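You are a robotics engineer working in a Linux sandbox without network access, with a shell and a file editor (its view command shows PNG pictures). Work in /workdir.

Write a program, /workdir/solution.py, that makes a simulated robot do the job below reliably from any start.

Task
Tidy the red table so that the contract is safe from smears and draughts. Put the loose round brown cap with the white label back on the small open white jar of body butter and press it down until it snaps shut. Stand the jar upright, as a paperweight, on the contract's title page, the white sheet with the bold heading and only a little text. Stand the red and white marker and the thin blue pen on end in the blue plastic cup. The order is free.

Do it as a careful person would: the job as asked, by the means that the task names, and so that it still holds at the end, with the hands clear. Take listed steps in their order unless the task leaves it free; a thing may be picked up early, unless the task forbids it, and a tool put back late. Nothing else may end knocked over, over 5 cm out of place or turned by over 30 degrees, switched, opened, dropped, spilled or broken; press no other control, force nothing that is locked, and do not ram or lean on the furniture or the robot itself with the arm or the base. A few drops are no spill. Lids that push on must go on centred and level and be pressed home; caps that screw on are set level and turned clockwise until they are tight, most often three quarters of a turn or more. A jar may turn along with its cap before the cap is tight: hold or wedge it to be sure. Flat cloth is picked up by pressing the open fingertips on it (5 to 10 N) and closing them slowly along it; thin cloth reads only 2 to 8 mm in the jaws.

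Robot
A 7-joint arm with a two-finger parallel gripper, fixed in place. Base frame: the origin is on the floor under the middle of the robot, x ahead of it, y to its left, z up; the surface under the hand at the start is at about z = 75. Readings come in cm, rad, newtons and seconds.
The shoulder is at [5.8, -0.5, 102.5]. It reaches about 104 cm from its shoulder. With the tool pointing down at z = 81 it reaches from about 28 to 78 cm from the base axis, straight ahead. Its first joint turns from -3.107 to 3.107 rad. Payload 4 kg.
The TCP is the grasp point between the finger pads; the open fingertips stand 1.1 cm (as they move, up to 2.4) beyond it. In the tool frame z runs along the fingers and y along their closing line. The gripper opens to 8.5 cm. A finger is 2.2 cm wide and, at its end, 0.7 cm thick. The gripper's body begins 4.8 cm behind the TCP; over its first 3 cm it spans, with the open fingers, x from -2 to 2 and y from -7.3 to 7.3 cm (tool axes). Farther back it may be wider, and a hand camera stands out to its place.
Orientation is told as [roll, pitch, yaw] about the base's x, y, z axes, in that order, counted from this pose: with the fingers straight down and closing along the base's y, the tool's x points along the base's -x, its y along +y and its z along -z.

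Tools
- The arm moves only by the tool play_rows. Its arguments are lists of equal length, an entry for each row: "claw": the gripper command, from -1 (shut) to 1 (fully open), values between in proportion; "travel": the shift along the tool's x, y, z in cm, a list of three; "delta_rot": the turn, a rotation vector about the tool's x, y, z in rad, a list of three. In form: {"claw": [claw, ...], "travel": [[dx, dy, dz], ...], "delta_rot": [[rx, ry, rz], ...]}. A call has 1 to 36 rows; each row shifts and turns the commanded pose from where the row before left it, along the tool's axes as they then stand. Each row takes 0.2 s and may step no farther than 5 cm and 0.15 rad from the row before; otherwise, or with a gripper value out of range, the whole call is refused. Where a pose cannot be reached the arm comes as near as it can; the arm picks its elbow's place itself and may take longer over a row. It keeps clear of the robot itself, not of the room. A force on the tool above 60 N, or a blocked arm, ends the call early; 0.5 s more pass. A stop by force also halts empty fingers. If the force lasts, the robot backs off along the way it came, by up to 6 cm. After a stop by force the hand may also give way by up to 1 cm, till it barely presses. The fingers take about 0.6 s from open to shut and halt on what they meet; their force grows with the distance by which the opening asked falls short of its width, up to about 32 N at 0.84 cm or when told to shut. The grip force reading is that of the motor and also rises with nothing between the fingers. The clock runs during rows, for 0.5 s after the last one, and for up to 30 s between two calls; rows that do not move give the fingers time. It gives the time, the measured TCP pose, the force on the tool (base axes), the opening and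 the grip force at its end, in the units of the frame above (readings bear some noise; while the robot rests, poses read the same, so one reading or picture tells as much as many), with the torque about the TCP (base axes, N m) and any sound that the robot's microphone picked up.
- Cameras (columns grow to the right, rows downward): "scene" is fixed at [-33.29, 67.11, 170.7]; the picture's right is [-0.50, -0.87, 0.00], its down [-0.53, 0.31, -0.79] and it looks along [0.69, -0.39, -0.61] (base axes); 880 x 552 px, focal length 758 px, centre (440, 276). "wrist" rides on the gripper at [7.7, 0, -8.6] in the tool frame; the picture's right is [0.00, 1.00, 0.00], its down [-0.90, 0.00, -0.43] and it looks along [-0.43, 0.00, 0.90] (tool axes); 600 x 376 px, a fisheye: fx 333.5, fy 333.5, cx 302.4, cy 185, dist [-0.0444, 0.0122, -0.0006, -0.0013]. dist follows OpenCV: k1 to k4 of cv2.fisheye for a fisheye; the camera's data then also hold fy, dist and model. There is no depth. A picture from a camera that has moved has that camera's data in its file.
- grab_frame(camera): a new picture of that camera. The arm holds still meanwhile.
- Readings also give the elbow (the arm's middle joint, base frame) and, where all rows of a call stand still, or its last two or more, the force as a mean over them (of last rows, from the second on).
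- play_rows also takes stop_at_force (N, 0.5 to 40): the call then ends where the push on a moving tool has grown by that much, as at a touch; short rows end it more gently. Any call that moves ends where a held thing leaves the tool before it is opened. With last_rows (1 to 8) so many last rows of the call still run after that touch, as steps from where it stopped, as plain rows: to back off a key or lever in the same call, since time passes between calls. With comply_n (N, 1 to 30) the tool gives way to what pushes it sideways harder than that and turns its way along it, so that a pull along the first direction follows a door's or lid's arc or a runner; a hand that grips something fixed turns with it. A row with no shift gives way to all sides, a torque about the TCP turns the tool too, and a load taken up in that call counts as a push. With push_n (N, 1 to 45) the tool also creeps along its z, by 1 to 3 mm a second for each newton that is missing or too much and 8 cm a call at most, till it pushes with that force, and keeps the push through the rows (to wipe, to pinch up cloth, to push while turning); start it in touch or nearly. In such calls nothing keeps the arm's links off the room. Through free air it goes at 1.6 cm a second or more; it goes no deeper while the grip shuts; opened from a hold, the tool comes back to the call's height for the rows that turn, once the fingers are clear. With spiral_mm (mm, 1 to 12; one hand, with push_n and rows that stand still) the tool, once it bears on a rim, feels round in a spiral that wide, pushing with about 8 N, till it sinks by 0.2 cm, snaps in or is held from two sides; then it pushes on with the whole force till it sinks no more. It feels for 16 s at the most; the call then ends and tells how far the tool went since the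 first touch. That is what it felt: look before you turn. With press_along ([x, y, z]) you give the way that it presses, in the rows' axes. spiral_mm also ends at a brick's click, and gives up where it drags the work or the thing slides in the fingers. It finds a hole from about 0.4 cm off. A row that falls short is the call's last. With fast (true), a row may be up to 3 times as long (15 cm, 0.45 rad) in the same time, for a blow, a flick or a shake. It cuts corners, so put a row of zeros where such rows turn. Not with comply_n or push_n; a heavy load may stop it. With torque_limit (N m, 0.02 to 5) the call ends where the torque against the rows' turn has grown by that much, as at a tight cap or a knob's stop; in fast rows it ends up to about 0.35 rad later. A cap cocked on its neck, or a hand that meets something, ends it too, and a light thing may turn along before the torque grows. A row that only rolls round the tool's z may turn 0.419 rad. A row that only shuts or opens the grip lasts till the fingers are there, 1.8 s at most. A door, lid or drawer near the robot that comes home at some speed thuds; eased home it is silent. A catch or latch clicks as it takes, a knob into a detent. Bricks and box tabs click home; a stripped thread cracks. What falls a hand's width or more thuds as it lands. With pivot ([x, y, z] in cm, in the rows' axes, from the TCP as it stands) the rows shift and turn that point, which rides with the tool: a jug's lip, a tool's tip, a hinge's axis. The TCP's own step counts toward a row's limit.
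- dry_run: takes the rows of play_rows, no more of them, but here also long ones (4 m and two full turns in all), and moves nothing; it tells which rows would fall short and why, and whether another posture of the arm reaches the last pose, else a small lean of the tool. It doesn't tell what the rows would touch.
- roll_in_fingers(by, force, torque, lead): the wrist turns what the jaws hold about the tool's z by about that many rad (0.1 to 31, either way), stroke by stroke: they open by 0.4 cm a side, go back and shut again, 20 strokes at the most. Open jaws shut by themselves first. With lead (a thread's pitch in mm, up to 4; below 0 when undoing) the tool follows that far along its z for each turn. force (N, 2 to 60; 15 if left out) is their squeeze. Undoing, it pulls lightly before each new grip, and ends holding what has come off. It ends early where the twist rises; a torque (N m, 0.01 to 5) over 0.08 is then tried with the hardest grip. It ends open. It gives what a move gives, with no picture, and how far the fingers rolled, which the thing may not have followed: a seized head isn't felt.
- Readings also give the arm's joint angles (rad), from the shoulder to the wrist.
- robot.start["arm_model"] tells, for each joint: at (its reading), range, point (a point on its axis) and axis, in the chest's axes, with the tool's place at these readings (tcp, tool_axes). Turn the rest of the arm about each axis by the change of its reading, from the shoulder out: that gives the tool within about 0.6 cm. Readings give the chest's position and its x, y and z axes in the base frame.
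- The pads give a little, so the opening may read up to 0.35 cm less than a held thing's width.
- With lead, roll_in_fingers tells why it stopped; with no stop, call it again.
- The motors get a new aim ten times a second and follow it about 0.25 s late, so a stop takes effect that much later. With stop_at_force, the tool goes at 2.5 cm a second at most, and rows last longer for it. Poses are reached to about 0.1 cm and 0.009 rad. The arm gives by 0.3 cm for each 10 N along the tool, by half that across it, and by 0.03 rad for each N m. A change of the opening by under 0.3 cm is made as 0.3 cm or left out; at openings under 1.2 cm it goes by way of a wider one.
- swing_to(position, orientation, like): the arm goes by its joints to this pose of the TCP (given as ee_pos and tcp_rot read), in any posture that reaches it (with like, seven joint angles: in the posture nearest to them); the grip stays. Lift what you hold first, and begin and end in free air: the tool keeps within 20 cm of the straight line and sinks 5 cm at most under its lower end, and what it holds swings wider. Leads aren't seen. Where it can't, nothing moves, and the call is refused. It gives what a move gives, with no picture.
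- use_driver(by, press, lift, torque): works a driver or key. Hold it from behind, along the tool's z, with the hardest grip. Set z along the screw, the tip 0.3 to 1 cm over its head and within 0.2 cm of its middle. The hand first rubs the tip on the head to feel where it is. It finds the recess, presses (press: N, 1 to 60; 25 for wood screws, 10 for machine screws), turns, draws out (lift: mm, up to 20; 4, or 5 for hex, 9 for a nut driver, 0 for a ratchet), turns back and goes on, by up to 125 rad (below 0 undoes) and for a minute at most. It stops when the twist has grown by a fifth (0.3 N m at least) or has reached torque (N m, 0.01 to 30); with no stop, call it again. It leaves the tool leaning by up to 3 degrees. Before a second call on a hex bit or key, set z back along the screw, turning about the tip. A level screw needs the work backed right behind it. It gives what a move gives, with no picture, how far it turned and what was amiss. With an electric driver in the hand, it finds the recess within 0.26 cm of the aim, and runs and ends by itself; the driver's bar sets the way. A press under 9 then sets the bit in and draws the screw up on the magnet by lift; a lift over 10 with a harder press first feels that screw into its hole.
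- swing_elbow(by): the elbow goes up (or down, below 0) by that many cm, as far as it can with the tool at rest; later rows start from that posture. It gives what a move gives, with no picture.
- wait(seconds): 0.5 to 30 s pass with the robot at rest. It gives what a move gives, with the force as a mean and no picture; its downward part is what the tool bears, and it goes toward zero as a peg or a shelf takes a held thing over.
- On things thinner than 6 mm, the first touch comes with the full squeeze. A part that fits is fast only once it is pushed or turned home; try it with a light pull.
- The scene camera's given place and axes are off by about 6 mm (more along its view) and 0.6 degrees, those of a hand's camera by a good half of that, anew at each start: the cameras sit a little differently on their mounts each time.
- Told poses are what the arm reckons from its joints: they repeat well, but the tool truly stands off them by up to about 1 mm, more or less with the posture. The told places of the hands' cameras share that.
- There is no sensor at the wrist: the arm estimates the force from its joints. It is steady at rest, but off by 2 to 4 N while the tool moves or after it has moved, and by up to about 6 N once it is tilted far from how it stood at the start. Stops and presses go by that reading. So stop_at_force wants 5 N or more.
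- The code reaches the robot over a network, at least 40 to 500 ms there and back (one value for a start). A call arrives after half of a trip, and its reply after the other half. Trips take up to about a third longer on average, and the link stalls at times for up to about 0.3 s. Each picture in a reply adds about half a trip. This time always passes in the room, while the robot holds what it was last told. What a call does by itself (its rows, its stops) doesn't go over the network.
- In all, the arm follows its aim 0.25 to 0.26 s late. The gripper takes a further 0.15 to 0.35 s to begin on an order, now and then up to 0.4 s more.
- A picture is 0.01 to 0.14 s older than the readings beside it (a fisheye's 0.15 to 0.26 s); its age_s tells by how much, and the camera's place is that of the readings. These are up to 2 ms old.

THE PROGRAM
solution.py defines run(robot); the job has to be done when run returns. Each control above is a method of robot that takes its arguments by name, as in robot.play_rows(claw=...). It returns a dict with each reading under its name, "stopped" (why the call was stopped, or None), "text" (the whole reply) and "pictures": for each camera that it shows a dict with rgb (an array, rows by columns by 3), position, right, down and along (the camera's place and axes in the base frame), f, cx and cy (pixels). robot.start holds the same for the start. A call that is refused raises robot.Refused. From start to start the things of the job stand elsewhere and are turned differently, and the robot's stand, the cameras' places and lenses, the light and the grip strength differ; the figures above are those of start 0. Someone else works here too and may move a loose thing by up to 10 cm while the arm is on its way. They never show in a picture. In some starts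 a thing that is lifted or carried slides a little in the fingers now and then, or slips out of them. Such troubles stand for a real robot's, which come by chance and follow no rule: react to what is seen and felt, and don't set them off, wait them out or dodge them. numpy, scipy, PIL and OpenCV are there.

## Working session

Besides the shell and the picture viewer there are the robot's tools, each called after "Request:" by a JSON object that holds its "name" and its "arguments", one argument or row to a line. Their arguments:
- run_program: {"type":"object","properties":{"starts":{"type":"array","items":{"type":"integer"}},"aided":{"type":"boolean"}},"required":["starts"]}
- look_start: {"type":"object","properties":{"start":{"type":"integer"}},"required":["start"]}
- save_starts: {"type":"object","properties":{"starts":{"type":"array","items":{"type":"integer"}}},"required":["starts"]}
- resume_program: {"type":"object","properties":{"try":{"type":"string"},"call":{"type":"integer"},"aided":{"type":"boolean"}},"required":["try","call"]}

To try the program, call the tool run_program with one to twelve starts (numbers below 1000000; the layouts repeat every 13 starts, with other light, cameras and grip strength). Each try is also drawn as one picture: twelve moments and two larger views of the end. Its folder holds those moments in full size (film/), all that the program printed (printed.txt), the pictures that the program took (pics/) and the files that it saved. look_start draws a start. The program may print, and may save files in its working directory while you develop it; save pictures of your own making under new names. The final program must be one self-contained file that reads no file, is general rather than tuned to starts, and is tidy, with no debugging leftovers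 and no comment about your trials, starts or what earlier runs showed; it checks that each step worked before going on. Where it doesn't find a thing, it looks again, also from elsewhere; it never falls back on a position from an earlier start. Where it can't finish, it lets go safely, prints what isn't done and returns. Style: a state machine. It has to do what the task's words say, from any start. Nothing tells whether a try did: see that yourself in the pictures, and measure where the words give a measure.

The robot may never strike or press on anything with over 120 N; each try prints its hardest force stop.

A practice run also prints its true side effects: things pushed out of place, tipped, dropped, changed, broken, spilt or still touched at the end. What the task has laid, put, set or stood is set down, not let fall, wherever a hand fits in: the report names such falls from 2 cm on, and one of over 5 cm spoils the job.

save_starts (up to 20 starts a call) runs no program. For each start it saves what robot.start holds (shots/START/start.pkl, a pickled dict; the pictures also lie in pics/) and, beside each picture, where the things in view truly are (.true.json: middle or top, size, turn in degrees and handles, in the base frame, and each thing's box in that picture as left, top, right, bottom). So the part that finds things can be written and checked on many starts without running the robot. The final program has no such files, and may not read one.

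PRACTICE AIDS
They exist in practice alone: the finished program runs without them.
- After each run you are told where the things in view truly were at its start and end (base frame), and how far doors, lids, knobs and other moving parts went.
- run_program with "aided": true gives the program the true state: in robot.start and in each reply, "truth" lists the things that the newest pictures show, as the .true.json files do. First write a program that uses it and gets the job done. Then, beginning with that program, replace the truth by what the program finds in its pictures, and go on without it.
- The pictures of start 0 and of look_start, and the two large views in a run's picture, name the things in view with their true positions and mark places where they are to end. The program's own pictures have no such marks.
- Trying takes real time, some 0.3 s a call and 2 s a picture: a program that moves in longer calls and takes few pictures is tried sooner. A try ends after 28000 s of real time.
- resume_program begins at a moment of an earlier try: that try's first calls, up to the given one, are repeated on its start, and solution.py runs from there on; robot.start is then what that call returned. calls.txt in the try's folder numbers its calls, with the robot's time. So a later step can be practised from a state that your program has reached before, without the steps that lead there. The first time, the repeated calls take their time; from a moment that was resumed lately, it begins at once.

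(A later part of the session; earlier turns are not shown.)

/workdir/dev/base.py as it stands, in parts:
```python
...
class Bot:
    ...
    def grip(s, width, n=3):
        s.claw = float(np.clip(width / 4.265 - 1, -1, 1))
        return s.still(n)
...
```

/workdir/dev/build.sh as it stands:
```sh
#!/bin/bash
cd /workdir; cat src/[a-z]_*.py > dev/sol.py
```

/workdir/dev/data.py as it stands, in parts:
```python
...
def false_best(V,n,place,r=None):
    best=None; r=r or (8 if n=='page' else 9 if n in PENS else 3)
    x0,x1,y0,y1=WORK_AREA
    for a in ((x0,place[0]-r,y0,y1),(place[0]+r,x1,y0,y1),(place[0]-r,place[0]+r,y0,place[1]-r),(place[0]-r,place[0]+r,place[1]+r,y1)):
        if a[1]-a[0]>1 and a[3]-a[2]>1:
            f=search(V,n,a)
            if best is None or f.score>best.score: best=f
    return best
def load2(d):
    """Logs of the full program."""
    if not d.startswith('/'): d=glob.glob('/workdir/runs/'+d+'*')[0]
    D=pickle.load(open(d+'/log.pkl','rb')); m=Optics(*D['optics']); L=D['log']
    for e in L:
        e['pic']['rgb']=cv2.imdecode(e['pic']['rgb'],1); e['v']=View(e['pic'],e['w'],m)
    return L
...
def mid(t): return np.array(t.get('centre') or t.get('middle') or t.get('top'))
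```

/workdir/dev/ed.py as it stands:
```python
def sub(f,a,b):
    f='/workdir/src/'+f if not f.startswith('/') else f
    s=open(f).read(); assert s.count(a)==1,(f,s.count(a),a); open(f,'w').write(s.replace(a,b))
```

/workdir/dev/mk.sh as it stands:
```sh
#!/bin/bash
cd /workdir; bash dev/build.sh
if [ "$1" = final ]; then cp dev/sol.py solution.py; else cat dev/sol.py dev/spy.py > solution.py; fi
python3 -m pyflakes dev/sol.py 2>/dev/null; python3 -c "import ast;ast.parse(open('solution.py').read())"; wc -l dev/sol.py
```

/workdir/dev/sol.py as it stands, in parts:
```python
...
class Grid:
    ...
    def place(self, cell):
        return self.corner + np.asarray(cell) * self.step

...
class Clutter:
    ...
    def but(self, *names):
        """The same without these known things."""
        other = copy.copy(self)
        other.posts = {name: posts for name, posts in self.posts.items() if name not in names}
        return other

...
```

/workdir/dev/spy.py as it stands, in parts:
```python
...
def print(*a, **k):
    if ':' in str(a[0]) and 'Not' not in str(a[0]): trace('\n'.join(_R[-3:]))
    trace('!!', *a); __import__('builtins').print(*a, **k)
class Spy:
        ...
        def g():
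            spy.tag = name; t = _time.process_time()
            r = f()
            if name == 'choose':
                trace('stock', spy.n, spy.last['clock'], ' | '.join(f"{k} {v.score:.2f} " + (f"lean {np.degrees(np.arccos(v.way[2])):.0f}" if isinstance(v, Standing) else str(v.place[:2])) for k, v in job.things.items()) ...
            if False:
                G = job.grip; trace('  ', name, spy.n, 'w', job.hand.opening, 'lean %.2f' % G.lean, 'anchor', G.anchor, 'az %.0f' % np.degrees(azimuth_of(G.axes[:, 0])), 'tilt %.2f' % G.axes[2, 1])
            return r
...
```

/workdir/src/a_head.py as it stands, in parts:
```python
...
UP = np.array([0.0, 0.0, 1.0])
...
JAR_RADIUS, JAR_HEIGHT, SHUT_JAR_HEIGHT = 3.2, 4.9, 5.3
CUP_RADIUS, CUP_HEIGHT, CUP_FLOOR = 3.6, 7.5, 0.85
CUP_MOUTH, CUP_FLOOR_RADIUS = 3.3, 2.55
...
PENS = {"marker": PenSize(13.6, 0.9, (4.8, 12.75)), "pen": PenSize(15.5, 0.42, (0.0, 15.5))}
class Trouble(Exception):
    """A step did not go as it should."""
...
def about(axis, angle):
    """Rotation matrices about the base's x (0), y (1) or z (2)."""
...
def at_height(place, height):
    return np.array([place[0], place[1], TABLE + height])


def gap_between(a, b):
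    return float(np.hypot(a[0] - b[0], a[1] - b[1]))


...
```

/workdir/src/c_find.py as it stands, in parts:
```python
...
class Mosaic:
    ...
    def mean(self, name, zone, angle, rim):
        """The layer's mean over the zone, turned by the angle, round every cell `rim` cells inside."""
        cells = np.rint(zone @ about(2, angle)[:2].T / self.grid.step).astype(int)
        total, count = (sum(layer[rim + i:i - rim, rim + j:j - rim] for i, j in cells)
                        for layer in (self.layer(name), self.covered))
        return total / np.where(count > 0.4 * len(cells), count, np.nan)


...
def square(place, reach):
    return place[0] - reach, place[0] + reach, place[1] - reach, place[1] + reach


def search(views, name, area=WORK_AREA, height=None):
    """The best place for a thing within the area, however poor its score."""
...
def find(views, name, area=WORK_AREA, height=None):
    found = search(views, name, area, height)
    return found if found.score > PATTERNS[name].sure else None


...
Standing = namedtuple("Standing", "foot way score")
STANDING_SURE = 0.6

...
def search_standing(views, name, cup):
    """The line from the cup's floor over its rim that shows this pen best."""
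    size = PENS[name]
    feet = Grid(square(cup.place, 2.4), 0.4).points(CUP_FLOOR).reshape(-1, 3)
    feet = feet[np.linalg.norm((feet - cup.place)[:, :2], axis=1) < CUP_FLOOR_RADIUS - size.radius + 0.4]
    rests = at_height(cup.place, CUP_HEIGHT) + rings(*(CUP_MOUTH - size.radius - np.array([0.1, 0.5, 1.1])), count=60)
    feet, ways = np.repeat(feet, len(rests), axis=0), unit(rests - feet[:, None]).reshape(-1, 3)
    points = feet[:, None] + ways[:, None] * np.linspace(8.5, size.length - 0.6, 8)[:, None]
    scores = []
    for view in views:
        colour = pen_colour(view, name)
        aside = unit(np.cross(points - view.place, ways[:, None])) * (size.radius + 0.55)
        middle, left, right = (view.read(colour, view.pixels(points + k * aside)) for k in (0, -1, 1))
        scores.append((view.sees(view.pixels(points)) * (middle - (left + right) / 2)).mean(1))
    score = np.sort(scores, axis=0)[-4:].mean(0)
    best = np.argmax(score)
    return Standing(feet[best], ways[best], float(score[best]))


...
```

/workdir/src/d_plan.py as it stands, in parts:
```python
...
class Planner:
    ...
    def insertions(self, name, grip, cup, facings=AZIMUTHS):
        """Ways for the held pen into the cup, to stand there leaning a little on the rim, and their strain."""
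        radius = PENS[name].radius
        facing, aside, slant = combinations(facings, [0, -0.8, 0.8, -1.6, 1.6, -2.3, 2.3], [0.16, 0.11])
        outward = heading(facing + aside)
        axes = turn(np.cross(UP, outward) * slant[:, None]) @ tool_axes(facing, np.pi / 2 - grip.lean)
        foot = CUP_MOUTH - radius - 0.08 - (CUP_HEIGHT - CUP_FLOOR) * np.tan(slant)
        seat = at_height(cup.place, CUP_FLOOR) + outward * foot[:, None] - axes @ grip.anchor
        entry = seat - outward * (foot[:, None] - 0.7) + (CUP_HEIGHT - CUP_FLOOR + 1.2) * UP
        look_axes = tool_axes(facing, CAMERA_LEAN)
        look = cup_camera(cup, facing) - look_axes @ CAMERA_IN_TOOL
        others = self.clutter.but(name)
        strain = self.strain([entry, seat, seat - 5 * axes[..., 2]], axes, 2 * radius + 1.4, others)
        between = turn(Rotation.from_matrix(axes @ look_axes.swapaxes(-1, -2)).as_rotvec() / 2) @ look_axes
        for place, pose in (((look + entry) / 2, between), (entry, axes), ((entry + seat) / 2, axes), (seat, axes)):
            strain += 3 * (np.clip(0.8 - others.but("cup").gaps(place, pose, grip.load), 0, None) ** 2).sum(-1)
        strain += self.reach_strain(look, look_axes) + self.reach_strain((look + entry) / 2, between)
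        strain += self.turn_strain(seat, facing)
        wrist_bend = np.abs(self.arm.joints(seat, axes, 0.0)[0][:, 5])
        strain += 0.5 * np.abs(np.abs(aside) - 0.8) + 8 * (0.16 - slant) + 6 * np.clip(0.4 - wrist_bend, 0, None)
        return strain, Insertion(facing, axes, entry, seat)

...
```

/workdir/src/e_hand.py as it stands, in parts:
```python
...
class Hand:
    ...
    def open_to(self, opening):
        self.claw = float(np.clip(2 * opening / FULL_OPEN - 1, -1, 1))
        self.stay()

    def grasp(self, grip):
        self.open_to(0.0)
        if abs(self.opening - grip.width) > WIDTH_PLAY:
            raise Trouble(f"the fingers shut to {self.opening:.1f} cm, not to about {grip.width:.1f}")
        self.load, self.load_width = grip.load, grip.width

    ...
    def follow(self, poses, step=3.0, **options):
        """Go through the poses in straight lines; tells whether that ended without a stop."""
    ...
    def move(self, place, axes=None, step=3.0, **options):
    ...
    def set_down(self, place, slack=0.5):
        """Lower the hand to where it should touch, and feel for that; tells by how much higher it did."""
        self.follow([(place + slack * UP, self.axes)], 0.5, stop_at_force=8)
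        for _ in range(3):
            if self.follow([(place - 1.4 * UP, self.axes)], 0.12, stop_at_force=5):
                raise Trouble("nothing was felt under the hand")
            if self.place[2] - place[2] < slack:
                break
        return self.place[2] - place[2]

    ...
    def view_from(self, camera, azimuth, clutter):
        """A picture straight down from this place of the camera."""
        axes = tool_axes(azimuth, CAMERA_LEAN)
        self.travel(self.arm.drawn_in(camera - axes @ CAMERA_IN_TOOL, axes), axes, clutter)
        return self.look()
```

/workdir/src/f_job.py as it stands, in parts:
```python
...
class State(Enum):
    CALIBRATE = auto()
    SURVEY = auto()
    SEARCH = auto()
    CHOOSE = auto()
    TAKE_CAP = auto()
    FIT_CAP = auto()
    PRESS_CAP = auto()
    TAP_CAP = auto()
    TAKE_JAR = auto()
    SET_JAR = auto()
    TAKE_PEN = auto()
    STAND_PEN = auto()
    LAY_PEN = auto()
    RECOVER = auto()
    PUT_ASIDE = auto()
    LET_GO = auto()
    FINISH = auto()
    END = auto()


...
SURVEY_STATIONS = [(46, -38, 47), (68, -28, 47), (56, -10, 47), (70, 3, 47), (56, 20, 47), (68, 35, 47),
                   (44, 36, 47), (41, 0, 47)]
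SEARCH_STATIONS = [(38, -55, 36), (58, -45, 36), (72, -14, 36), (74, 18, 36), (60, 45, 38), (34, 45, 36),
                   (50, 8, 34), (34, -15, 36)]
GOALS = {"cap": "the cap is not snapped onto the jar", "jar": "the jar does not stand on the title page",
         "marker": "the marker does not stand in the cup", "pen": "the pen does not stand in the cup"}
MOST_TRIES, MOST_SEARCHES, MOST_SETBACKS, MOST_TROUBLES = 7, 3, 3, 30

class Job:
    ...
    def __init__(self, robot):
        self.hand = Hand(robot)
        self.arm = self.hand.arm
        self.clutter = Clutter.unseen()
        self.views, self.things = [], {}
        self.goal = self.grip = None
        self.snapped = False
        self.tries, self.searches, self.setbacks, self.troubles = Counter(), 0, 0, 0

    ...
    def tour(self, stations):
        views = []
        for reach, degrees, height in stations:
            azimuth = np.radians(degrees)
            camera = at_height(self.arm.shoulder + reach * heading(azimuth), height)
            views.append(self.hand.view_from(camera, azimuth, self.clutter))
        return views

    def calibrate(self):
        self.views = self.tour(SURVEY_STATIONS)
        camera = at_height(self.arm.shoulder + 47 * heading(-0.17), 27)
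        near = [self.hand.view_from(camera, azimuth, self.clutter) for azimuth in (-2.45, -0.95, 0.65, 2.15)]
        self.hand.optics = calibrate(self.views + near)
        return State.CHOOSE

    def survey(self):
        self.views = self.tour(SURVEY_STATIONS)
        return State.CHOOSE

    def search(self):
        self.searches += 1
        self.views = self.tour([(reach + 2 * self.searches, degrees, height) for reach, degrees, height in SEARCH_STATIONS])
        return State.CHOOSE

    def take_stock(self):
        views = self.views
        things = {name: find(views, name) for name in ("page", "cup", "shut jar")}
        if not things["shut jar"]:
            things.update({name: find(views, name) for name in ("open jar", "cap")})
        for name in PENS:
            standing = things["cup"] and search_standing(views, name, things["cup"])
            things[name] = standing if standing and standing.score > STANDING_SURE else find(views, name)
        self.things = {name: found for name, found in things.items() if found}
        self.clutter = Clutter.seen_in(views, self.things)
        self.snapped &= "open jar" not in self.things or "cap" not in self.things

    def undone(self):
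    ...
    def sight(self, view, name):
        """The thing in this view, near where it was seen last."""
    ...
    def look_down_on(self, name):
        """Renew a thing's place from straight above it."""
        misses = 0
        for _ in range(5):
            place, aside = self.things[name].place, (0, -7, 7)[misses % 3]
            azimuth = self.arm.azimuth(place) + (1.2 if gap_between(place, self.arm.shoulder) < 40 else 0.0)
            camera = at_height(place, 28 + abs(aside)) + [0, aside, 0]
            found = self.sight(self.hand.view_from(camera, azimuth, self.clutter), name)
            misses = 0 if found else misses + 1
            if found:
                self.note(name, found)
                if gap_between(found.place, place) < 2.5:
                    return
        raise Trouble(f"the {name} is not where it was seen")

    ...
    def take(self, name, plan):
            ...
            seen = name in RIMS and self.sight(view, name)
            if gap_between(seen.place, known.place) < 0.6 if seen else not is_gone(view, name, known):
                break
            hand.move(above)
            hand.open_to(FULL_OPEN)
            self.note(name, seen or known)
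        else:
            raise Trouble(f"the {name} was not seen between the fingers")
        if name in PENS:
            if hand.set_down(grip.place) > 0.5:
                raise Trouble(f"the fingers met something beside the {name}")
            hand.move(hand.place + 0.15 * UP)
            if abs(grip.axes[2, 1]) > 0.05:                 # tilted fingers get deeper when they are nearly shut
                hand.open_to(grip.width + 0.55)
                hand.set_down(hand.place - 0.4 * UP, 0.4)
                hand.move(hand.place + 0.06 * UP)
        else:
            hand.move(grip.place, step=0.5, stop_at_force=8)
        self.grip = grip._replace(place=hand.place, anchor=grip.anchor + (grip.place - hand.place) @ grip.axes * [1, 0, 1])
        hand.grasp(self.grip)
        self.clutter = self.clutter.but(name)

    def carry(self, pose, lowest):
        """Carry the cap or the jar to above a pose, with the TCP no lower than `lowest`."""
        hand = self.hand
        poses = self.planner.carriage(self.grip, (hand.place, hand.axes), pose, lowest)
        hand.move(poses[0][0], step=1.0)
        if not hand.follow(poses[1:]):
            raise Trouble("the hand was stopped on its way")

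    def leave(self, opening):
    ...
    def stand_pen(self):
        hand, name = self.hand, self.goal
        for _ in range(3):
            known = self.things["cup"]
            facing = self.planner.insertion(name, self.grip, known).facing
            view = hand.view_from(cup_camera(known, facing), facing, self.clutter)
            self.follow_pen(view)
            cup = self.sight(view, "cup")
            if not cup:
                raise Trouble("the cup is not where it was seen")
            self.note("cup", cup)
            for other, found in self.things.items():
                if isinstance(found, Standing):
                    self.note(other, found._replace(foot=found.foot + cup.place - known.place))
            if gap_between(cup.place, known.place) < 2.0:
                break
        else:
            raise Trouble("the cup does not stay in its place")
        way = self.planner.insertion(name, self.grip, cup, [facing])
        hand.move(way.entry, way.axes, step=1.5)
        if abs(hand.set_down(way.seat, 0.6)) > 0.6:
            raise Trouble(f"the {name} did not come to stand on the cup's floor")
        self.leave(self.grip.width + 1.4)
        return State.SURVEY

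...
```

```bash
cd /workdir/dev; cat > e1.py <<'E'
from ed import sub
sub('e_hand.py','''        self.follow([(place + slack * UP, self.axes)], 0.5, stop_at_force=8)
''','''        self.follow([(place + (slack + 0.7) * UP, self.axes)], 0.5, stop_at_force=8)
''')
sub('d_plan.py','''        seat = at_height(cup.place, CUP_FLOOR) + outward * foot[:, None] - axes @ grip.anchor
''','''        seat = at_height(cup.place, CUP_FLOOR + 0.2 * radius) + outward * foot[:, None] - axes @ grip.anchor
''')
sub('a_head.py','CUP_RADIUS, CUP_HEIGHT, CUP_FLOOR = 3.6, 7.5, 0.85','CUP_RADIUS, CUP_HEIGHT, CUP_FLOOR = 3.6, 7.5, 0.9')
sub('f_job.py','''    SEARCH = auto()
''','''    SEARCH = auto()
    INSPECT_CUP = auto()
''')
sub('f_job.py','''GOALS = {''','''CUP_STATIONS = [(-8, 0), (0, -7), (0, 7)]       # camera places beyond the cup and to its left
GOALS = {''')
sub('f_job.py','= 7, 3, 3, 30','= 10, 3, 3, 30')
sub('f_job.py','''        self.views, self.things = [], {}
''','''        self.views, self.cup_views, self.things = [], [], {}
        self.table_error = 0.0
''')
sub('f_job.py','''        self.hand.optics = calibrate(self.views + near)
        return State.CHOOSE

    def survey(self):
        self.views = self.tour(SURVEY_STATIONS)
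        return State.CHOOSE
''','''        self.hand.optics = calibrate(self.views + near)
        return State.INSPECT_CUP

    def survey(self):
        self.views = self.tour(SURVEY_STATIONS)
        return State.INSPECT_CUP
''')
sub('f_job.py','''in SEARCH_STATIONS])
        return State.CHOOSE
''','''in SEARCH_STATIONS])
        return State.INSPECT_CUP

    def view_over(self, place, height, beyond=0.0, left=0.0):
        azimuth = self.arm.azimuth(place)
        camera = at_height(place, height) + about(2, azimuth) @ [beyond, left, 0.0]
        cramped = gap_between(camera, self.arm.shoulder) < 40
        return self.hand.view_from(camera, azimuth + 1.2 * cramped, self.clutter)

    def inspect_cup(self):
        """Look into the cup from several sides."""
        cup = search(self.views, "cup")
        self.cup_views = [self.view_over(cup.place, 35, *shift) for shift in CUP_STATIONS if cup.score > 0.45]
        return State.CHOOSE
''')
sub('f_job.py','''        things = {name: find(views, name) for name in ("page", "cup", "shut jar")}
''','''        things = {name: find(views, name) for name in ("page", "shut jar")}
        things["cup"] = self.cup_views and find(self.cup_views, "cup", square(self.cup_views[0].place, 22))
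''')
sub('f_job.py','search_standing(views, name, things["cup"])','search_standing(self.cup_views, name, things["cup"])')
sub('f_job.py','''            azimuth = self.arm.azimuth(place) + (1.2 if gap_between(place, self.arm.shoulder) < 40 else 0.0)
            camera = at_height(place, 28 + abs(aside)) + [0, aside, 0]
            found = self.sight(self.hand.view_from(camera, azimuth, self.clutter), name)
''','''            found = self.sight(self.view_over(place, 28 + abs(aside), left=aside), name)
''')
sub('f_job.py','''        if name in PENS:
            if hand.set_down(grip.place) > 0.5:
                raise Trouble(f"the fingers met something beside the {name}")
            hand.move(hand.place + 0.15 * UP)
            if abs(grip.axes[2, 1]) > 0.05:                 # tilted fingers get deeper when they are nearly shut
                hand.open_to(grip.width + 0.55)
                hand.set_down(hand.place - 0.4 * UP, 0.4)
                hand.move(hand.place + 0.06 * UP)
        else:
            hand.move(grip.place, step=0.5, stop_at_force=8)
        self.grip = grip._replace(place=hand.place, anchor=grip.anchor + (grip.place - hand.place) @ grip.axes * [1, 0, 1])
        hand.grasp(self.grip)
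        self.clutter = self.clutter.but(name)
''','''        if name in PENS:
            self.feel_for_table(grip)
        else:
            hand.move(grip.place, step=0.5, stop_at_force=8)
        missed_by = hand.place - grip.place - self.table_error * UP
        self.grip = grip._replace(place=hand.place, anchor=grip.anchor - missed_by @ grip.axes * [1, 0, 1])
        hand.grasp(self.grip)
        self.clutter = self.clutter.but(name)

    def feel_for_table(self, grip):
        """Bring the fingertips to just over what the pen lies on."""
        hand = self.hand
        higher = hand.set_down(grip.place)
        if higher > 2.6:
            raise Trouble("the fingers met something beside the pen")
        self.table_error = np.clip(higher - 0.06, -0.35, 0.35)
        hand.move(hand.place + 0.15 * UP)
        if abs(grip.axes[2, 1]) > 0.05:                     # tilted fingers get deeper when they are nearly shut
            hand.open_to(grip.width + 0.55)
            hand.set_down(hand.place - 0.4 * UP, 0.4)
            hand.move(hand.place + 0.06 * UP)
''')
sub('f_job.py','''        if abs(hand.set_down(way.seat, 0.6)) > 0.6:
''','''        if abs(hand.set_down(way.seat + self.table_error * UP, 0.7)) > 0.7:
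''')
sub('c_find.py','''    score = np.sort(scores, axis=0)[-4:].mean(0)
''','''    score = np.mean(scores, axis=0)
''')
sub('c_find.py','STANDING_SURE = 0.6','STANDING_SURE = 0.5')
E
python3 e1.py; cd ..; bash dev/mk.sh; cd dev; cat > t1.py <<'E'
from data import *
for d in ['012_start0','013_start3','017_start1','017_start2','017_start4','017_start9','017_start11','017_start12']:
    L=load2(d); V=[e['v'] for e in L if e['tag']=='survey'][-8:]; c=mid(L[-1]['truth']['plastic cup'])
    f=search(V,'cup'); g=false_best(V,'cup',c,5)
    print(d,c,'%.2f'%f.score,f.place[:2],'false %.2f'%g.score,g.place[:2])
E
python3 t1.py
```

```text
1449 dev/sol.py
012_start0 [67.1 12.2 78.8] 1.03 [67.22 12.35] false 0.00 [ 19. -67.]
013_start3 [62.2  2.6 78.8] 0.97 [62.28  2.61] false 0.00 [ 19. -67.]
017_start1 [58.2 26.4 78.8] 0.69 [58.15 26.45] false 0.00 [ 19. -67.]
017_start2 [82.7 17.4 78.8] 0.61 [82.75 17.31] false 0.00 [ 19. -67.]
017_start4 [57.5  8.6 78.8] 0.71 [57.34  8.75] false 0.00 [ 19. -67.]
017_start9 [67.6 15.5 78.8] 0.89 [67.61 15.67] false 0.00 [ 19. -67.]
017_start11 [87.3 26.2 78.8] 0.60 [85.91 23.98] false 0.07 [ 94.08 -39.02]
017_start12 [58.2 26.4 78.8] 0.69 [58.15 26.45] false 0.00 [ 19. -67.]
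```

```bash
cd /workdir/dev; cat > e1.py <<'E'
from ed import sub
sub('/workdir/dev/data.py',"d=glob.glob('/workdir/runs/'+d+'*')[0]","d='/workdir/runs/'+d")
sub('f_job.py','if cup.score > 0.45]','if cup.score > 0.25]')
sub('f_job.py','''        if name in PENS:
            self.feel_for_table(grip)
        else:
            hand.move(grip.place, step=0.5, stop_at_force=8)
        missed_by = hand.place - grip.place - self.table_error * UP
        self.grip = grip._replace(place=hand.place, anchor=grip.anchor - missed_by @ grip.axes * [1, 0, 1])
''','''        if name in PENS:
            grip = grip._replace(place=grip.place + self.feel_for_table(grip) * UP)
        else:
            hand.move(grip.place, step=0.5, stop_at_force=8)
        missed_by = (hand.place - grip.place) @ grip.axes * [1, 0, 1]
        self.grip = grip._replace(place=hand.place, anchor=grip.anchor - missed_by)
''')
sub('f_job.py','''        """Bring the fingertips to just over what the pen lies on."""
        hand = self.hand
        higher = hand.set_down(grip.place)
''','''        """Bring the fingertips to just over what the pen lies on; tells how much higher than planned that is."""
        hand = self.hand
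        higher = hand.set_down(grip.place) - 0.06
''')
sub('f_job.py','np.clip(higher - 0.06, -0.35, 0.35)','np.clip(higher, -0.35, 0.35)')
sub('f_job.py','''            hand.move(hand.place + 0.06 * UP)
''','''            hand.move(hand.place + 0.06 * UP)
        return higher
''')
E
python3 e1.py; cd ..; bash dev/mk.sh
```

```text
1450 dev/sol.py
```

Request:
{"name": "run_program", "arguments": {
  "starts": [2,5,6,7,8,10,11],
  "aided": true
}}

```text
start 2: the program ran to its end; ended at 705 s after 454 calls; force stops 0; side effects: none; picture: runs/024_start2/film.png
truly, at the start (base frame, cm): body butter jar middle [58.8, 6.7, 77.5], turned -154.0 degrees; title contract sheet middle [65.2, 48.5, 75.1], its own corners [[62.9, 30.5, 75.1], [81.4, 40.3, 75.1], [67.5, 66.5, 75.1], [49.0, 56.7, 75.0]], 100% lying open; marker pen middle [75.6, -6.0, 75.9], turned -99.0 degrees; cup blue top [82.1, 17.4, 75.9], turned -6.0 degrees; pen middle [56.0, -41.5, 75.4], turned 37.0 degrees; mirror middle [50.8, 31.8, 76.1], turned 22.0 degrees; middle contract sheet middle [65.6, 48.7, 75.1], its own corners [[62.0, 30.9, 75.1], [81.2, 39.4, 75.1], [69.2, 66.5, 75.0], [50.0, 58.0, 75.0]], 100% lying open; last contract sheet middle [66.2, 49.0, 75.0], its own corners [[65.5, 30.8, 75.0], [83.1, 42.3, 75.0], [66.9, 67.2, 75.0], [49.3, 55.7, 75.0]], 100% lying open; jar cap middle [52.0, -6.0, 75.5], turned 0.0 degrees
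truly, at the end (base frame, cm): body butter jar middle [66.1, 48.6, 77.5], turned -109.0 degrees; title contract sheet middle [65.2, 48.5, 75.1], its own corners [[62.9, 30.5, 75.1], [81.4, 40.3, 75.1], [67.5, 66.5, 75.1], [49.0, 56.7, 75.0]], 100% lying open; marker pen middle [84.4, 17.4, 82.7], turned -176.0 degrees; cup blue top [82.1, 17.4, 75.9], turned -6.0 degrees; pen middle [80.0, 19.4, 83.6], turned -41.0 degrees; plastic cup middle [82.1, 17.4, 78.8], turned -6.0 degrees; tissue strip middle [92.0, 26.5, 75.0], its own corners [[77.2, 21.1, 75.0], [107.2, 22.1, 75.0], [106.8, 31.9, 75.0], [76.8, 30.9, 75.0]], 100% lying open; wrapped toilet roll middle [100.0, 14.0, 79.9], turned -40.0 degrees; wrapped toilet roll middle [88.0, 0.0, 79.9], turned -15.0 degrees; jar cap middle [66.1, 48.6, 79.9], turned 46.0 degrees; mirror middle [50.8, 31.8, 76.1], turned 22.0 degrees; wrapped toilet roll middle [100.0, 2.0, 79.9], turned -65.0 degrees; middle contract sheet middle [65.6, 48.7, 75.1], its own corners [[62.1, 30.9, 75.1], [81.2, 39.4, 75.1], [69.2, 66.5, 75.0], [50.0, 58.0, 75.0]], 100% lying open; last contract sheet middle [66.2, 49.0, 75.0], its own corners [[65.5, 30.8, 75.0], [83.1, 42.3, 75.0], [66.9, 67.2, 75.0], [49.3, 55.7, 75.0]], 100% lying open; wrapped toilet roll middle [100.0, -10.0, 79.9], turned -90.0 degrees
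truly, parts that move: roll wrapper turntable turns from 0 (shut) to 360 (open) degrees: 0 at the start, 0 to 0 on the way, 0 at the end; roll wrapper crank turns from 0 (shut) to 360 (open) degrees: 0 at the start, 0 to 0 on the way, 0 at the end
STAND_PEN: the arm was stopped or lost its load on the way
LAY_PEN: the thing slipped out of the fingers
end 454 705.3 cpu 59

start 5: the program ran to its end; ended at 498 s after 301 calls; force stops 0; side effects: none; picture: runs/024_start5/film.png
truly, at the start (base frame, cm): body butter jar middle [59.5, -1.0, 77.5], turned 111.0 degrees; title contract sheet middle [55.2, 53.5, 75.1], its own corners [[52.9, 35.5, 75.1], [71.4, 45.3, 75.1], [57.5, 71.5, 75.1], [39.0, 61.7, 75.0]], 100% lying open; marker pen middle [74.7, -7.6, 75.9], turned 4.0 degrees; cup blue top [60.8, 20.0, 75.9], turned 75.0 degrees; pen middle [44.7, -37.0, 75.4], turned -84.0 degrees; plain toilet roll middle [65.0, -19.0, 79.9], turned -150.0 degrees; jar cap middle [42.0, -1.0, 75.5], turned 0.0 degrees; wrapped toilet roll middle [78.0, 5.0, 79.9], turned -15.0 degrees; plastic cup middle [60.8, 20.0, 78.8], turned 75.0 degrees; plain toilet roll middle [77.0, -19.5, 79.9], turned -80.0 degrees; plain toilet roll middle [64.0, -31.0, 79.9], turned 0.0 degrees; plain toilet roll middle [76.0, -32.0, 79.9], turned 70.0 degrees; wrapped toilet roll middle [90.0, -5.0, 79.9], turned -90.0 degrees; wrapped toilet roll middle [90.0, 7.0, 79.9], turned -65.0 degrees; plain toilet roll middle [90.0, -19.0, 79.9], turned -10.0 degrees
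truly, at the end (base frame, cm): body butter jar middle [56.0, 53.6, 77.5], turned 157.0 degrees; title contract sheet middle [55.2, 53.5, 75.1], its own corners [[52.9, 35.5, 75.1], [71.4, 45.3, 75.1], [57.5, 71.5, 75.1], [39.0, 61.7, 75.0]], 100% lying open; marker pen middle [63.2, 21.2, 82.7], turned -158.0 degrees; cup blue top [61.0, 20.0, 75.9], turned 76.0 degrees; pen middle [58.6, 21.8, 83.6], turned -40.0 degrees; plastic cup middle [61.0, 20.0, 78.8], turned 76.0 degrees; mirror middle [40.8, 36.8, 76.1], turned 22.0 degrees; jar cap middle [56.0, 53.6, 79.9], turned 45.0 degrees; wrapped toilet roll middle [78.0, 5.0, 79.9], turned -15.0 degrees; tissue strip middle [82.0, 31.5, 75.0], its own corners [[67.2, 26.1, 75.0], [97.2, 27.1, 75.0], [96.8, 36.9, 75.0], [66.8, 35.9, 75.0]], 100% lying open; middle contract sheet middle [55.6, 53.7, 75.1], its own corners [[52.1, 35.9, 75.1], [71.2, 44.4, 75.1], [59.2, 71.5, 75.0], [40.0, 63.0, 75.0]], 100% lying open; last contract sheet middle [56.2, 54.0, 75.0], its own corners [[55.5, 35.8, 75.0], [73.1, 47.3, 75.0], [56.9, 72.2, 75.0], [39.3, 60.7, 75.0]], 100% lying open; wrapped toilet roll middle [90.0, 19.0, 79.9], turned -40.0 degrees; wrapped toilet roll middle [90.0, 7.0, 79.9], turned -65.0 degrees
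truly, parts that move: roll wrapper turntable turns from 0 (shut) to 360 (open) degrees: 0 at the start, 0 to 0 on the way, 0 at the end
end 301 497.6 cpu 40

start 6: the program ran to its end; ended at 689 s after 411 calls; force stops 0; side effects: none; picture: runs/024_start6/film.png
truly, at the start (base frame, cm): body butter jar middle [52.4, -5.1, 77.5], turned 14.0 degrees; title contract sheet middle [55.2, 53.5, 75.1], its own corners [[52.9, 35.5, 75.1], [71.4, 45.3, 75.1], [57.5, 71.5, 75.1], [39.0, 61.7, 75.0]], 100% lying open; marker pen middle [58.4, 5.1, 75.9], turned -145.0 degrees; cup blue top [71.1, 25.7, 75.9], turned 27.0 degrees; pen middle [50.4, -35.5, 75.4], turned -44.0 degrees; jar cap middle [42.0, -1.0, 75.5], turned 0.0 degrees; mirror middle [40.8, 36.8, 76.1], turned 22.0 degrees; plastic cup middle [71.1, 25.7, 78.8], turned 27.0 degrees
truly, at the end (base frame, cm): body butter jar middle [55.5, 53.1, 77.5], turned 29.0 degrees; title contract sheet middle [55.2, 53.5, 75.1], its own corners [[52.9, 35.5, 75.1], [71.4, 45.3, 75.1], [57.5, 71.5, 75.1], [39.0, 61.7, 75.0]], 100% lying open; marker pen middle [70.6, 27.7, 82.7], turned -65.0 degrees; cup blue top [71.8, 25.6, 75.9], turned 31.0 degrees; pen middle [74.7, 25.4, 83.6], turned -179.0 degrees; plastic cup middle [71.8, 25.6, 78.8], turned 31.0 degrees; tissue strip middle [82.0, 31.5, 75.0], its own corners [[67.2, 26.1, 75.0], [97.2, 27.1, 75.0], [96.8, 36.9, 75.0], [66.8, 35.9, 75.0]], 100% lying open; jar cap middle [55.5, 53.1, 79.9], turned 15.0 degrees; wrapped toilet roll middle [90.0, 19.0, 79.9], turned -40.0 degrees; wrapped toilet roll middle [78.0, 5.0, 79.9], turned -15.0 degrees; middle contract sheet middle [55.6, 53.7, 75.1], its own corners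 [[52.0, 35.9, 75.1], [71.2, 44.4, 75.1], [59.2, 71.5, 75.0], [40.0, 63.0, 75.0]], 100% lying open; last contract sheet middle [56.2, 54.0, 75.0], its own corners [[55.5, 35.8, 75.0], [73.1, 47.3, 75.0], [56.9, 72.2, 75.0], [39.3, 60.7, 75.0]], 100% lying open; mirror middle [40.8, 36.8, 76.1], turned 22.0 degrees; wrapped toilet roll middle [90.0, 7.0, 79.9], turned -65.0 degrees
truly, parts that move: roll wrapper turntable turns from 0 (shut) to 360 (open) degrees: 0 at the start, 0 to 0 on the way, 0 at the end; roll wrapper crank turns from 0 (shut) to 360 (open) degrees: 0 at the start, 0 to 0 on the way, 0 at the end
STAND_PEN: the marker did not come to stand on the cup's floor
TAKE_PEN: the thing slipped out of the fingers
end 411 688.3 cpu 55

start 7: the program ran to its end; ended at 517 s after 284 calls; force stops 0; side effects: none; picture: runs/024_start7/film.png
truly, at the start (base frame, cm): body butter jar middle [49.9, 6.2, 77.5], turned -132.0 degrees; title contract sheet middle [55.2, 48.5, 75.1], its own corners [[52.9, 30.5, 75.1], [71.4, 40.3, 75.1], [57.5, 66.5, 75.1], [39.0, 56.7, 75.0]], 100% lying open; marker pen middle [62.9, -6.8, 75.9], turned 54.0 degrees; cup blue top [76.3, 19.2, 75.9], turned -49.0 degrees; pen middle [34.9, -28.7, 75.4], turned 18.0 degrees; mirror middle [40.8, 31.8, 76.1], turned 22.0 degrees; jar cap middle [42.0, -6.0, 75.5], turned 0.0 degrees; plastic cup middle [76.3, 19.2, 78.8], turned -49.0 degrees; wrapped toilet roll middle [78.0, 0.0, 79.9], turned -15.0 degrees
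truly, at the end (base frame, cm): body butter jar middle [56.2, 48.8, 77.5], turned -147.0 degrees; title contract sheet middle [55.2, 48.5, 75.1], its own corners [[52.9, 30.4, 75.1], [71.4, 40.3, 75.1], [57.5, 66.5, 75.1], [39.0, 56.7, 75.0]], 100% lying open; marker pen middle [77.1, 20.8, 81.8], turned -105.0 degrees; cup blue top [76.3, 19.2, 75.9], turned -49.0 degrees; pen middle [76.3, 22.1, 83.5], turned -97.0 degrees; plastic cup middle [76.3, 19.2, 78.8], turned -49.0 degrees; tissue strip middle [82.0, 26.5, 75.0], its own corners [[67.2, 21.1, 75.0], [97.2, 22.1, 75.0], [96.8, 31.9, 75.0], [66.8, 30.9, 75.0]], 100% lying open; wrapped toilet roll middle [90.0, 14.0, 79.9], turned -40.0 degrees; wrapped toilet roll middle [78.0, 0.0, 79.9], turned -15.0 degrees; jar cap middle [56.2, 48.8, 79.9], turned 15.0 degrees; wrapped toilet roll middle [90.0, 2.0, 79.9], turned -65.0 degrees; last contract sheet middle [56.2, 49.0, 75.0], its own corners [[55.5, 30.8, 75.0], [73.1, 42.3, 75.0], [56.9, 67.2, 75.0], [39.3, 55.7, 75.0]], 100% lying open; middle contract sheet middle [55.6, 48.7, 75.1], its own corners [[52.0, 30.9, 75.1], [71.2, 39.4, 75.1], [59.1, 66.5, 75.0], [40.0, 58.0, 75.0]], 100% lying open; mirror middle [40.8, 31.8, 76.1], turned 22.0 degrees; wrapped toilet roll middle [90.0, -10.0, 79.9], turned -90.0 degrees
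truly, parts that move: roll wrapper turntable turns from 0 (shut) to 360 (open) degrees: 0 at the start, 0 to 0 on the way, 0 at the end
end 284 516.4 cpu 38

start 8: the program ran to its end; ended at 485 s after 297 calls; force stops 0; side effects: none; picture: runs/024_start8/film.png
truly, at the start (base frame, cm): body butter jar middle [56.7, 17.9, 77.5], turned -70.0 degrees; title contract sheet middle [60.2, 53.5, 75.1], its own corners [[57.9, 35.5, 75.1], [76.4, 45.3, 75.1], [62.5, 71.5, 75.1], [44.0, 61.7, 75.0]], 100% lying open; marker pen middle [62.4, 4.9, 75.9], turned -18.0 degrees; cup blue top [69.8, 30.9, 75.9], turned 99.0 degrees; pen middle [47.8, -38.3, 75.4], turned -41.0 degrees; jar cap middle [47.0, -1.0, 75.5], turned 0.0 degrees; plain toilet roll middle [70.0, -19.0, 79.9], turned -150.0 degrees
truly, at the end (base frame, cm): body butter jar middle [60.5, 53.6, 77.5], turned -40.0 degrees; title contract sheet middle [60.2, 53.5, 75.1], its own corners [[57.9, 35.5, 75.1], [76.4, 45.3, 75.1], [62.5, 71.5, 75.1], [44.0, 61.7, 75.0]], 100% lying open; marker pen middle [72.1, 30.8, 82.7], turned 167.0 degrees; cup blue top [69.8, 30.9, 75.9], turned 99.0 degrees; pen middle [68.0, 28.6, 83.6], turned 57.0 degrees; plastic cup middle [69.8, 30.9, 78.8], turned 99.0 degrees; jar cap middle [60.5, 53.6, 79.9], turned 45.0 degrees; mirror middle [45.8, 36.8, 76.1], turned 22.0 degrees; middle contract sheet middle [60.6, 53.7, 75.1], its own corners [[57.0, 35.9, 75.1], [76.2, 44.4, 75.1], [64.1, 71.5, 75.0], [45.0, 63.0, 75.0]], 100% lying open; last contract sheet middle [61.2, 54.0, 75.0], its own corners [[60.5, 35.8, 75.0], [78.1, 47.3, 75.0], [61.9, 72.2, 75.0], [44.3, 60.7, 75.0]], 100% lying open; tissue strip middle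 [87.0, 31.5, 75.0], its own corners [[72.2, 26.1, 75.0], [102.2, 27.1, 75.0], [101.8, 36.9, 75.0], [71.8, 35.9, 75.0]], 100% lying open; wrapped toilet roll middle [95.0, 19.0, 79.9], turned -40.0 degrees; wrapped toilet roll middle [83.0, 5.0, 79.9], turned -15.0 degrees
truly, parts that move: roll wrapper turntable turns from 0 (shut) to 360 (open) degrees: 0 at the start, 0 to 0 on the way, 0 at the end
end 297 484.4 cpu 40

start 10: the program ran to its end; ended at 486 s after 279 calls; force stops 0; side effects: none; picture: runs/024_start10/film.png
truly, at the start (base frame, cm): body butter jar middle [34.8, 22.4, 77.5], turned -60.0 degrees; title contract sheet middle [55.2, 58.5, 75.1], its own corners [[52.9, 40.5, 75.1], [71.4, 50.3, 75.1], [57.5, 76.5, 75.1], [39.0, 66.7, 75.0]], 100% lying open; marker pen middle [61.5, 10.3, 75.9], turned 167.0 degrees; pen middle [45.8, -31.5, 75.4], turned -113.0 degrees; mirror middle [40.8, 41.8, 76.1], turned 22.0 degrees; plastic cup middle [55.8, 19.5, 78.8], turned 155.0 degrees
truly, at the end (base frame, cm): body butter jar middle [55.5, 58.3, 77.5], turned 31.0 degrees; title contract sheet middle [55.2, 58.5, 75.1], its own corners [[52.9, 40.5, 75.1], [71.4, 50.3, 75.1], [57.5, 76.5, 75.1], [39.0, 66.7, 75.0]], 100% lying open; marker pen middle [55.0, 20.9, 82.6], turned 68.0 degrees; pen middle [45.8, -31.5, 75.4], turned -113.0 degrees; plastic cup middle [55.8, 19.5, 78.8], turned 155.0 degrees; mirror middle [40.8, 41.8, 76.1], turned 22.0 degrees; wrapped toilet roll middle [78.0, 10.0, 79.9], turned -15.0 degrees; jar cap middle [55.5, 58.3, 79.9], turned 98.0 degrees; tissue strip middle [82.0, 36.5, 75.0], its own corners [[67.2, 31.1, 75.0], [97.2, 32.1, 75.0], [96.8, 41.9, 75.0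], [66.8, 40.9, 75.0]], 100% lying open; middle contract sheet middle [55.6, 58.7, 75.1], its own corners [[52.0, 40.9, 75.1], [71.2, 49.4, 75.1], [59.2, 76.5, 75.0], [40.0, 68.0, 75.0]], 100% lying open; last contract sheet middle [56.2, 59.0, 75.0], its own corners [[55.5, 40.8, 75.0], [73.1, 52.3, 75.0], [56.9, 77.2, 75.0], [39.3, 65.7, 75.0]], 100% lying open; wrapped toilet roll middle [90.0, 24.0, 79.9], turned -40.0 degrees
truly, parts that move: roll wrapper turntable turns from 0 (shut) to 360 (open) degrees: 0 at the start, 0 to 0 on the way, 0 at the end; roll wrapper crank turns from 0 (shut) to 360 (open) degrees: 0 at the start, 0 to 0 on the way, 0 at the end
end 279 486.0 cpu 40

start 11: the program ran to its end; ended at 891 s after 454 calls; force stops 0; side effects: none; picture: runs/024_start11/film.png
truly, at the start (base frame, cm): body butter jar middle [68.9, 14.6, 77.5], turned -45.0 degrees; title contract sheet middle [65.2, 53.5, 75.1], its own corners [[62.9, 35.5, 75.1], [81.4, 45.3, 75.1], [67.5, 71.5, 75.1], [49.0, 61.7, 75.0]], 100% lying open; marker pen middle [80.3, -8.3, 75.9], turned 7.0 degrees; cup blue top [85.5, 24.3, 75.9], turned -130.0 degrees; pen middle [51.3, -32.7, 75.4], turned -83.0 degrees; jar cap middle [52.0, -1.0, 75.5], turned 0.0 degrees; plain toilet roll middle [75.0, -19.0, 79.9], turned -150.0 degrees
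truly, at the end (base frame, cm): body butter jar middle [66.1, 53.4, 77.5], turned -16.0 degrees; title contract sheet middle [65.2, 53.5, 75.1], its own corners [[62.9, 35.5, 75.1], [81.4, 45.3, 75.1], [67.5, 71.5, 75.1], [49.0, 61.7, 75.0]], 100% lying open; marker pen middle [87.6, 25.3, 81.8], turned -127.0 degrees; cup blue top [86.1, 24.1, 75.9], turned -137.0 degrees; pen middle [83.9, 25.8, 82.3], turned -11.0 degrees; plastic cup middle [86.1, 24.1, 78.8], turned -137.0 degrees; tissue strip middle [92.0, 31.5, 75.0], its own corners [[77.2, 26.1, 75.0], [107.2, 27.1, 75.0], [106.8, 36.9, 75.0], [76.8, 35.9, 75.0]], 100% lying open; wrapped toilet roll middle [100.0, 19.0, 79.9], turned -40.0 degrees; wrapped toilet roll middle [88.0, 5.0, 79.9], turned -15.0 degrees; jar cap middle [66.1, 53.4, 79.9], turned 38.0 degrees; wrapped toilet roll middle [100.0, 7.0, 79.9], turned -65.0 degrees; last contract sheet middle [66.2, 54.0, 75.0], its own corners [[65.5, 35.8, 75.0], [83.1, 47.3, 75.0], [66.9, 72.2, 75.0], [49.3, 60.7, 75.0]], 100% lying open; middle contract sheet middle [65.6, 53.7, 75.1], its own corners [[62.1, 35.9, 75.1], [81.2, 44.4, 75.1], [69.2, 71.5, 75.0], [50.0, 63.0, 75.0]], 100% lying open; mirror middle [50.8, 36.8, 76.1], turned 22.0 degrees; wrapped toilet roll middle [100.0, -5.0, 79.9], turned -90.0 degrees
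truly, parts that move: roll wrapper turntable turns from 0 (shut) to 360 (open) degrees: 0 at the start, 0 to 0 on the way, 0 at the end
TAKE_PEN: the fingers shut to 0.0 cm, not to about 0.8
STAND_PEN: the arm was stopped or lost its load on the way
end 454 890.2 cpu 59
```

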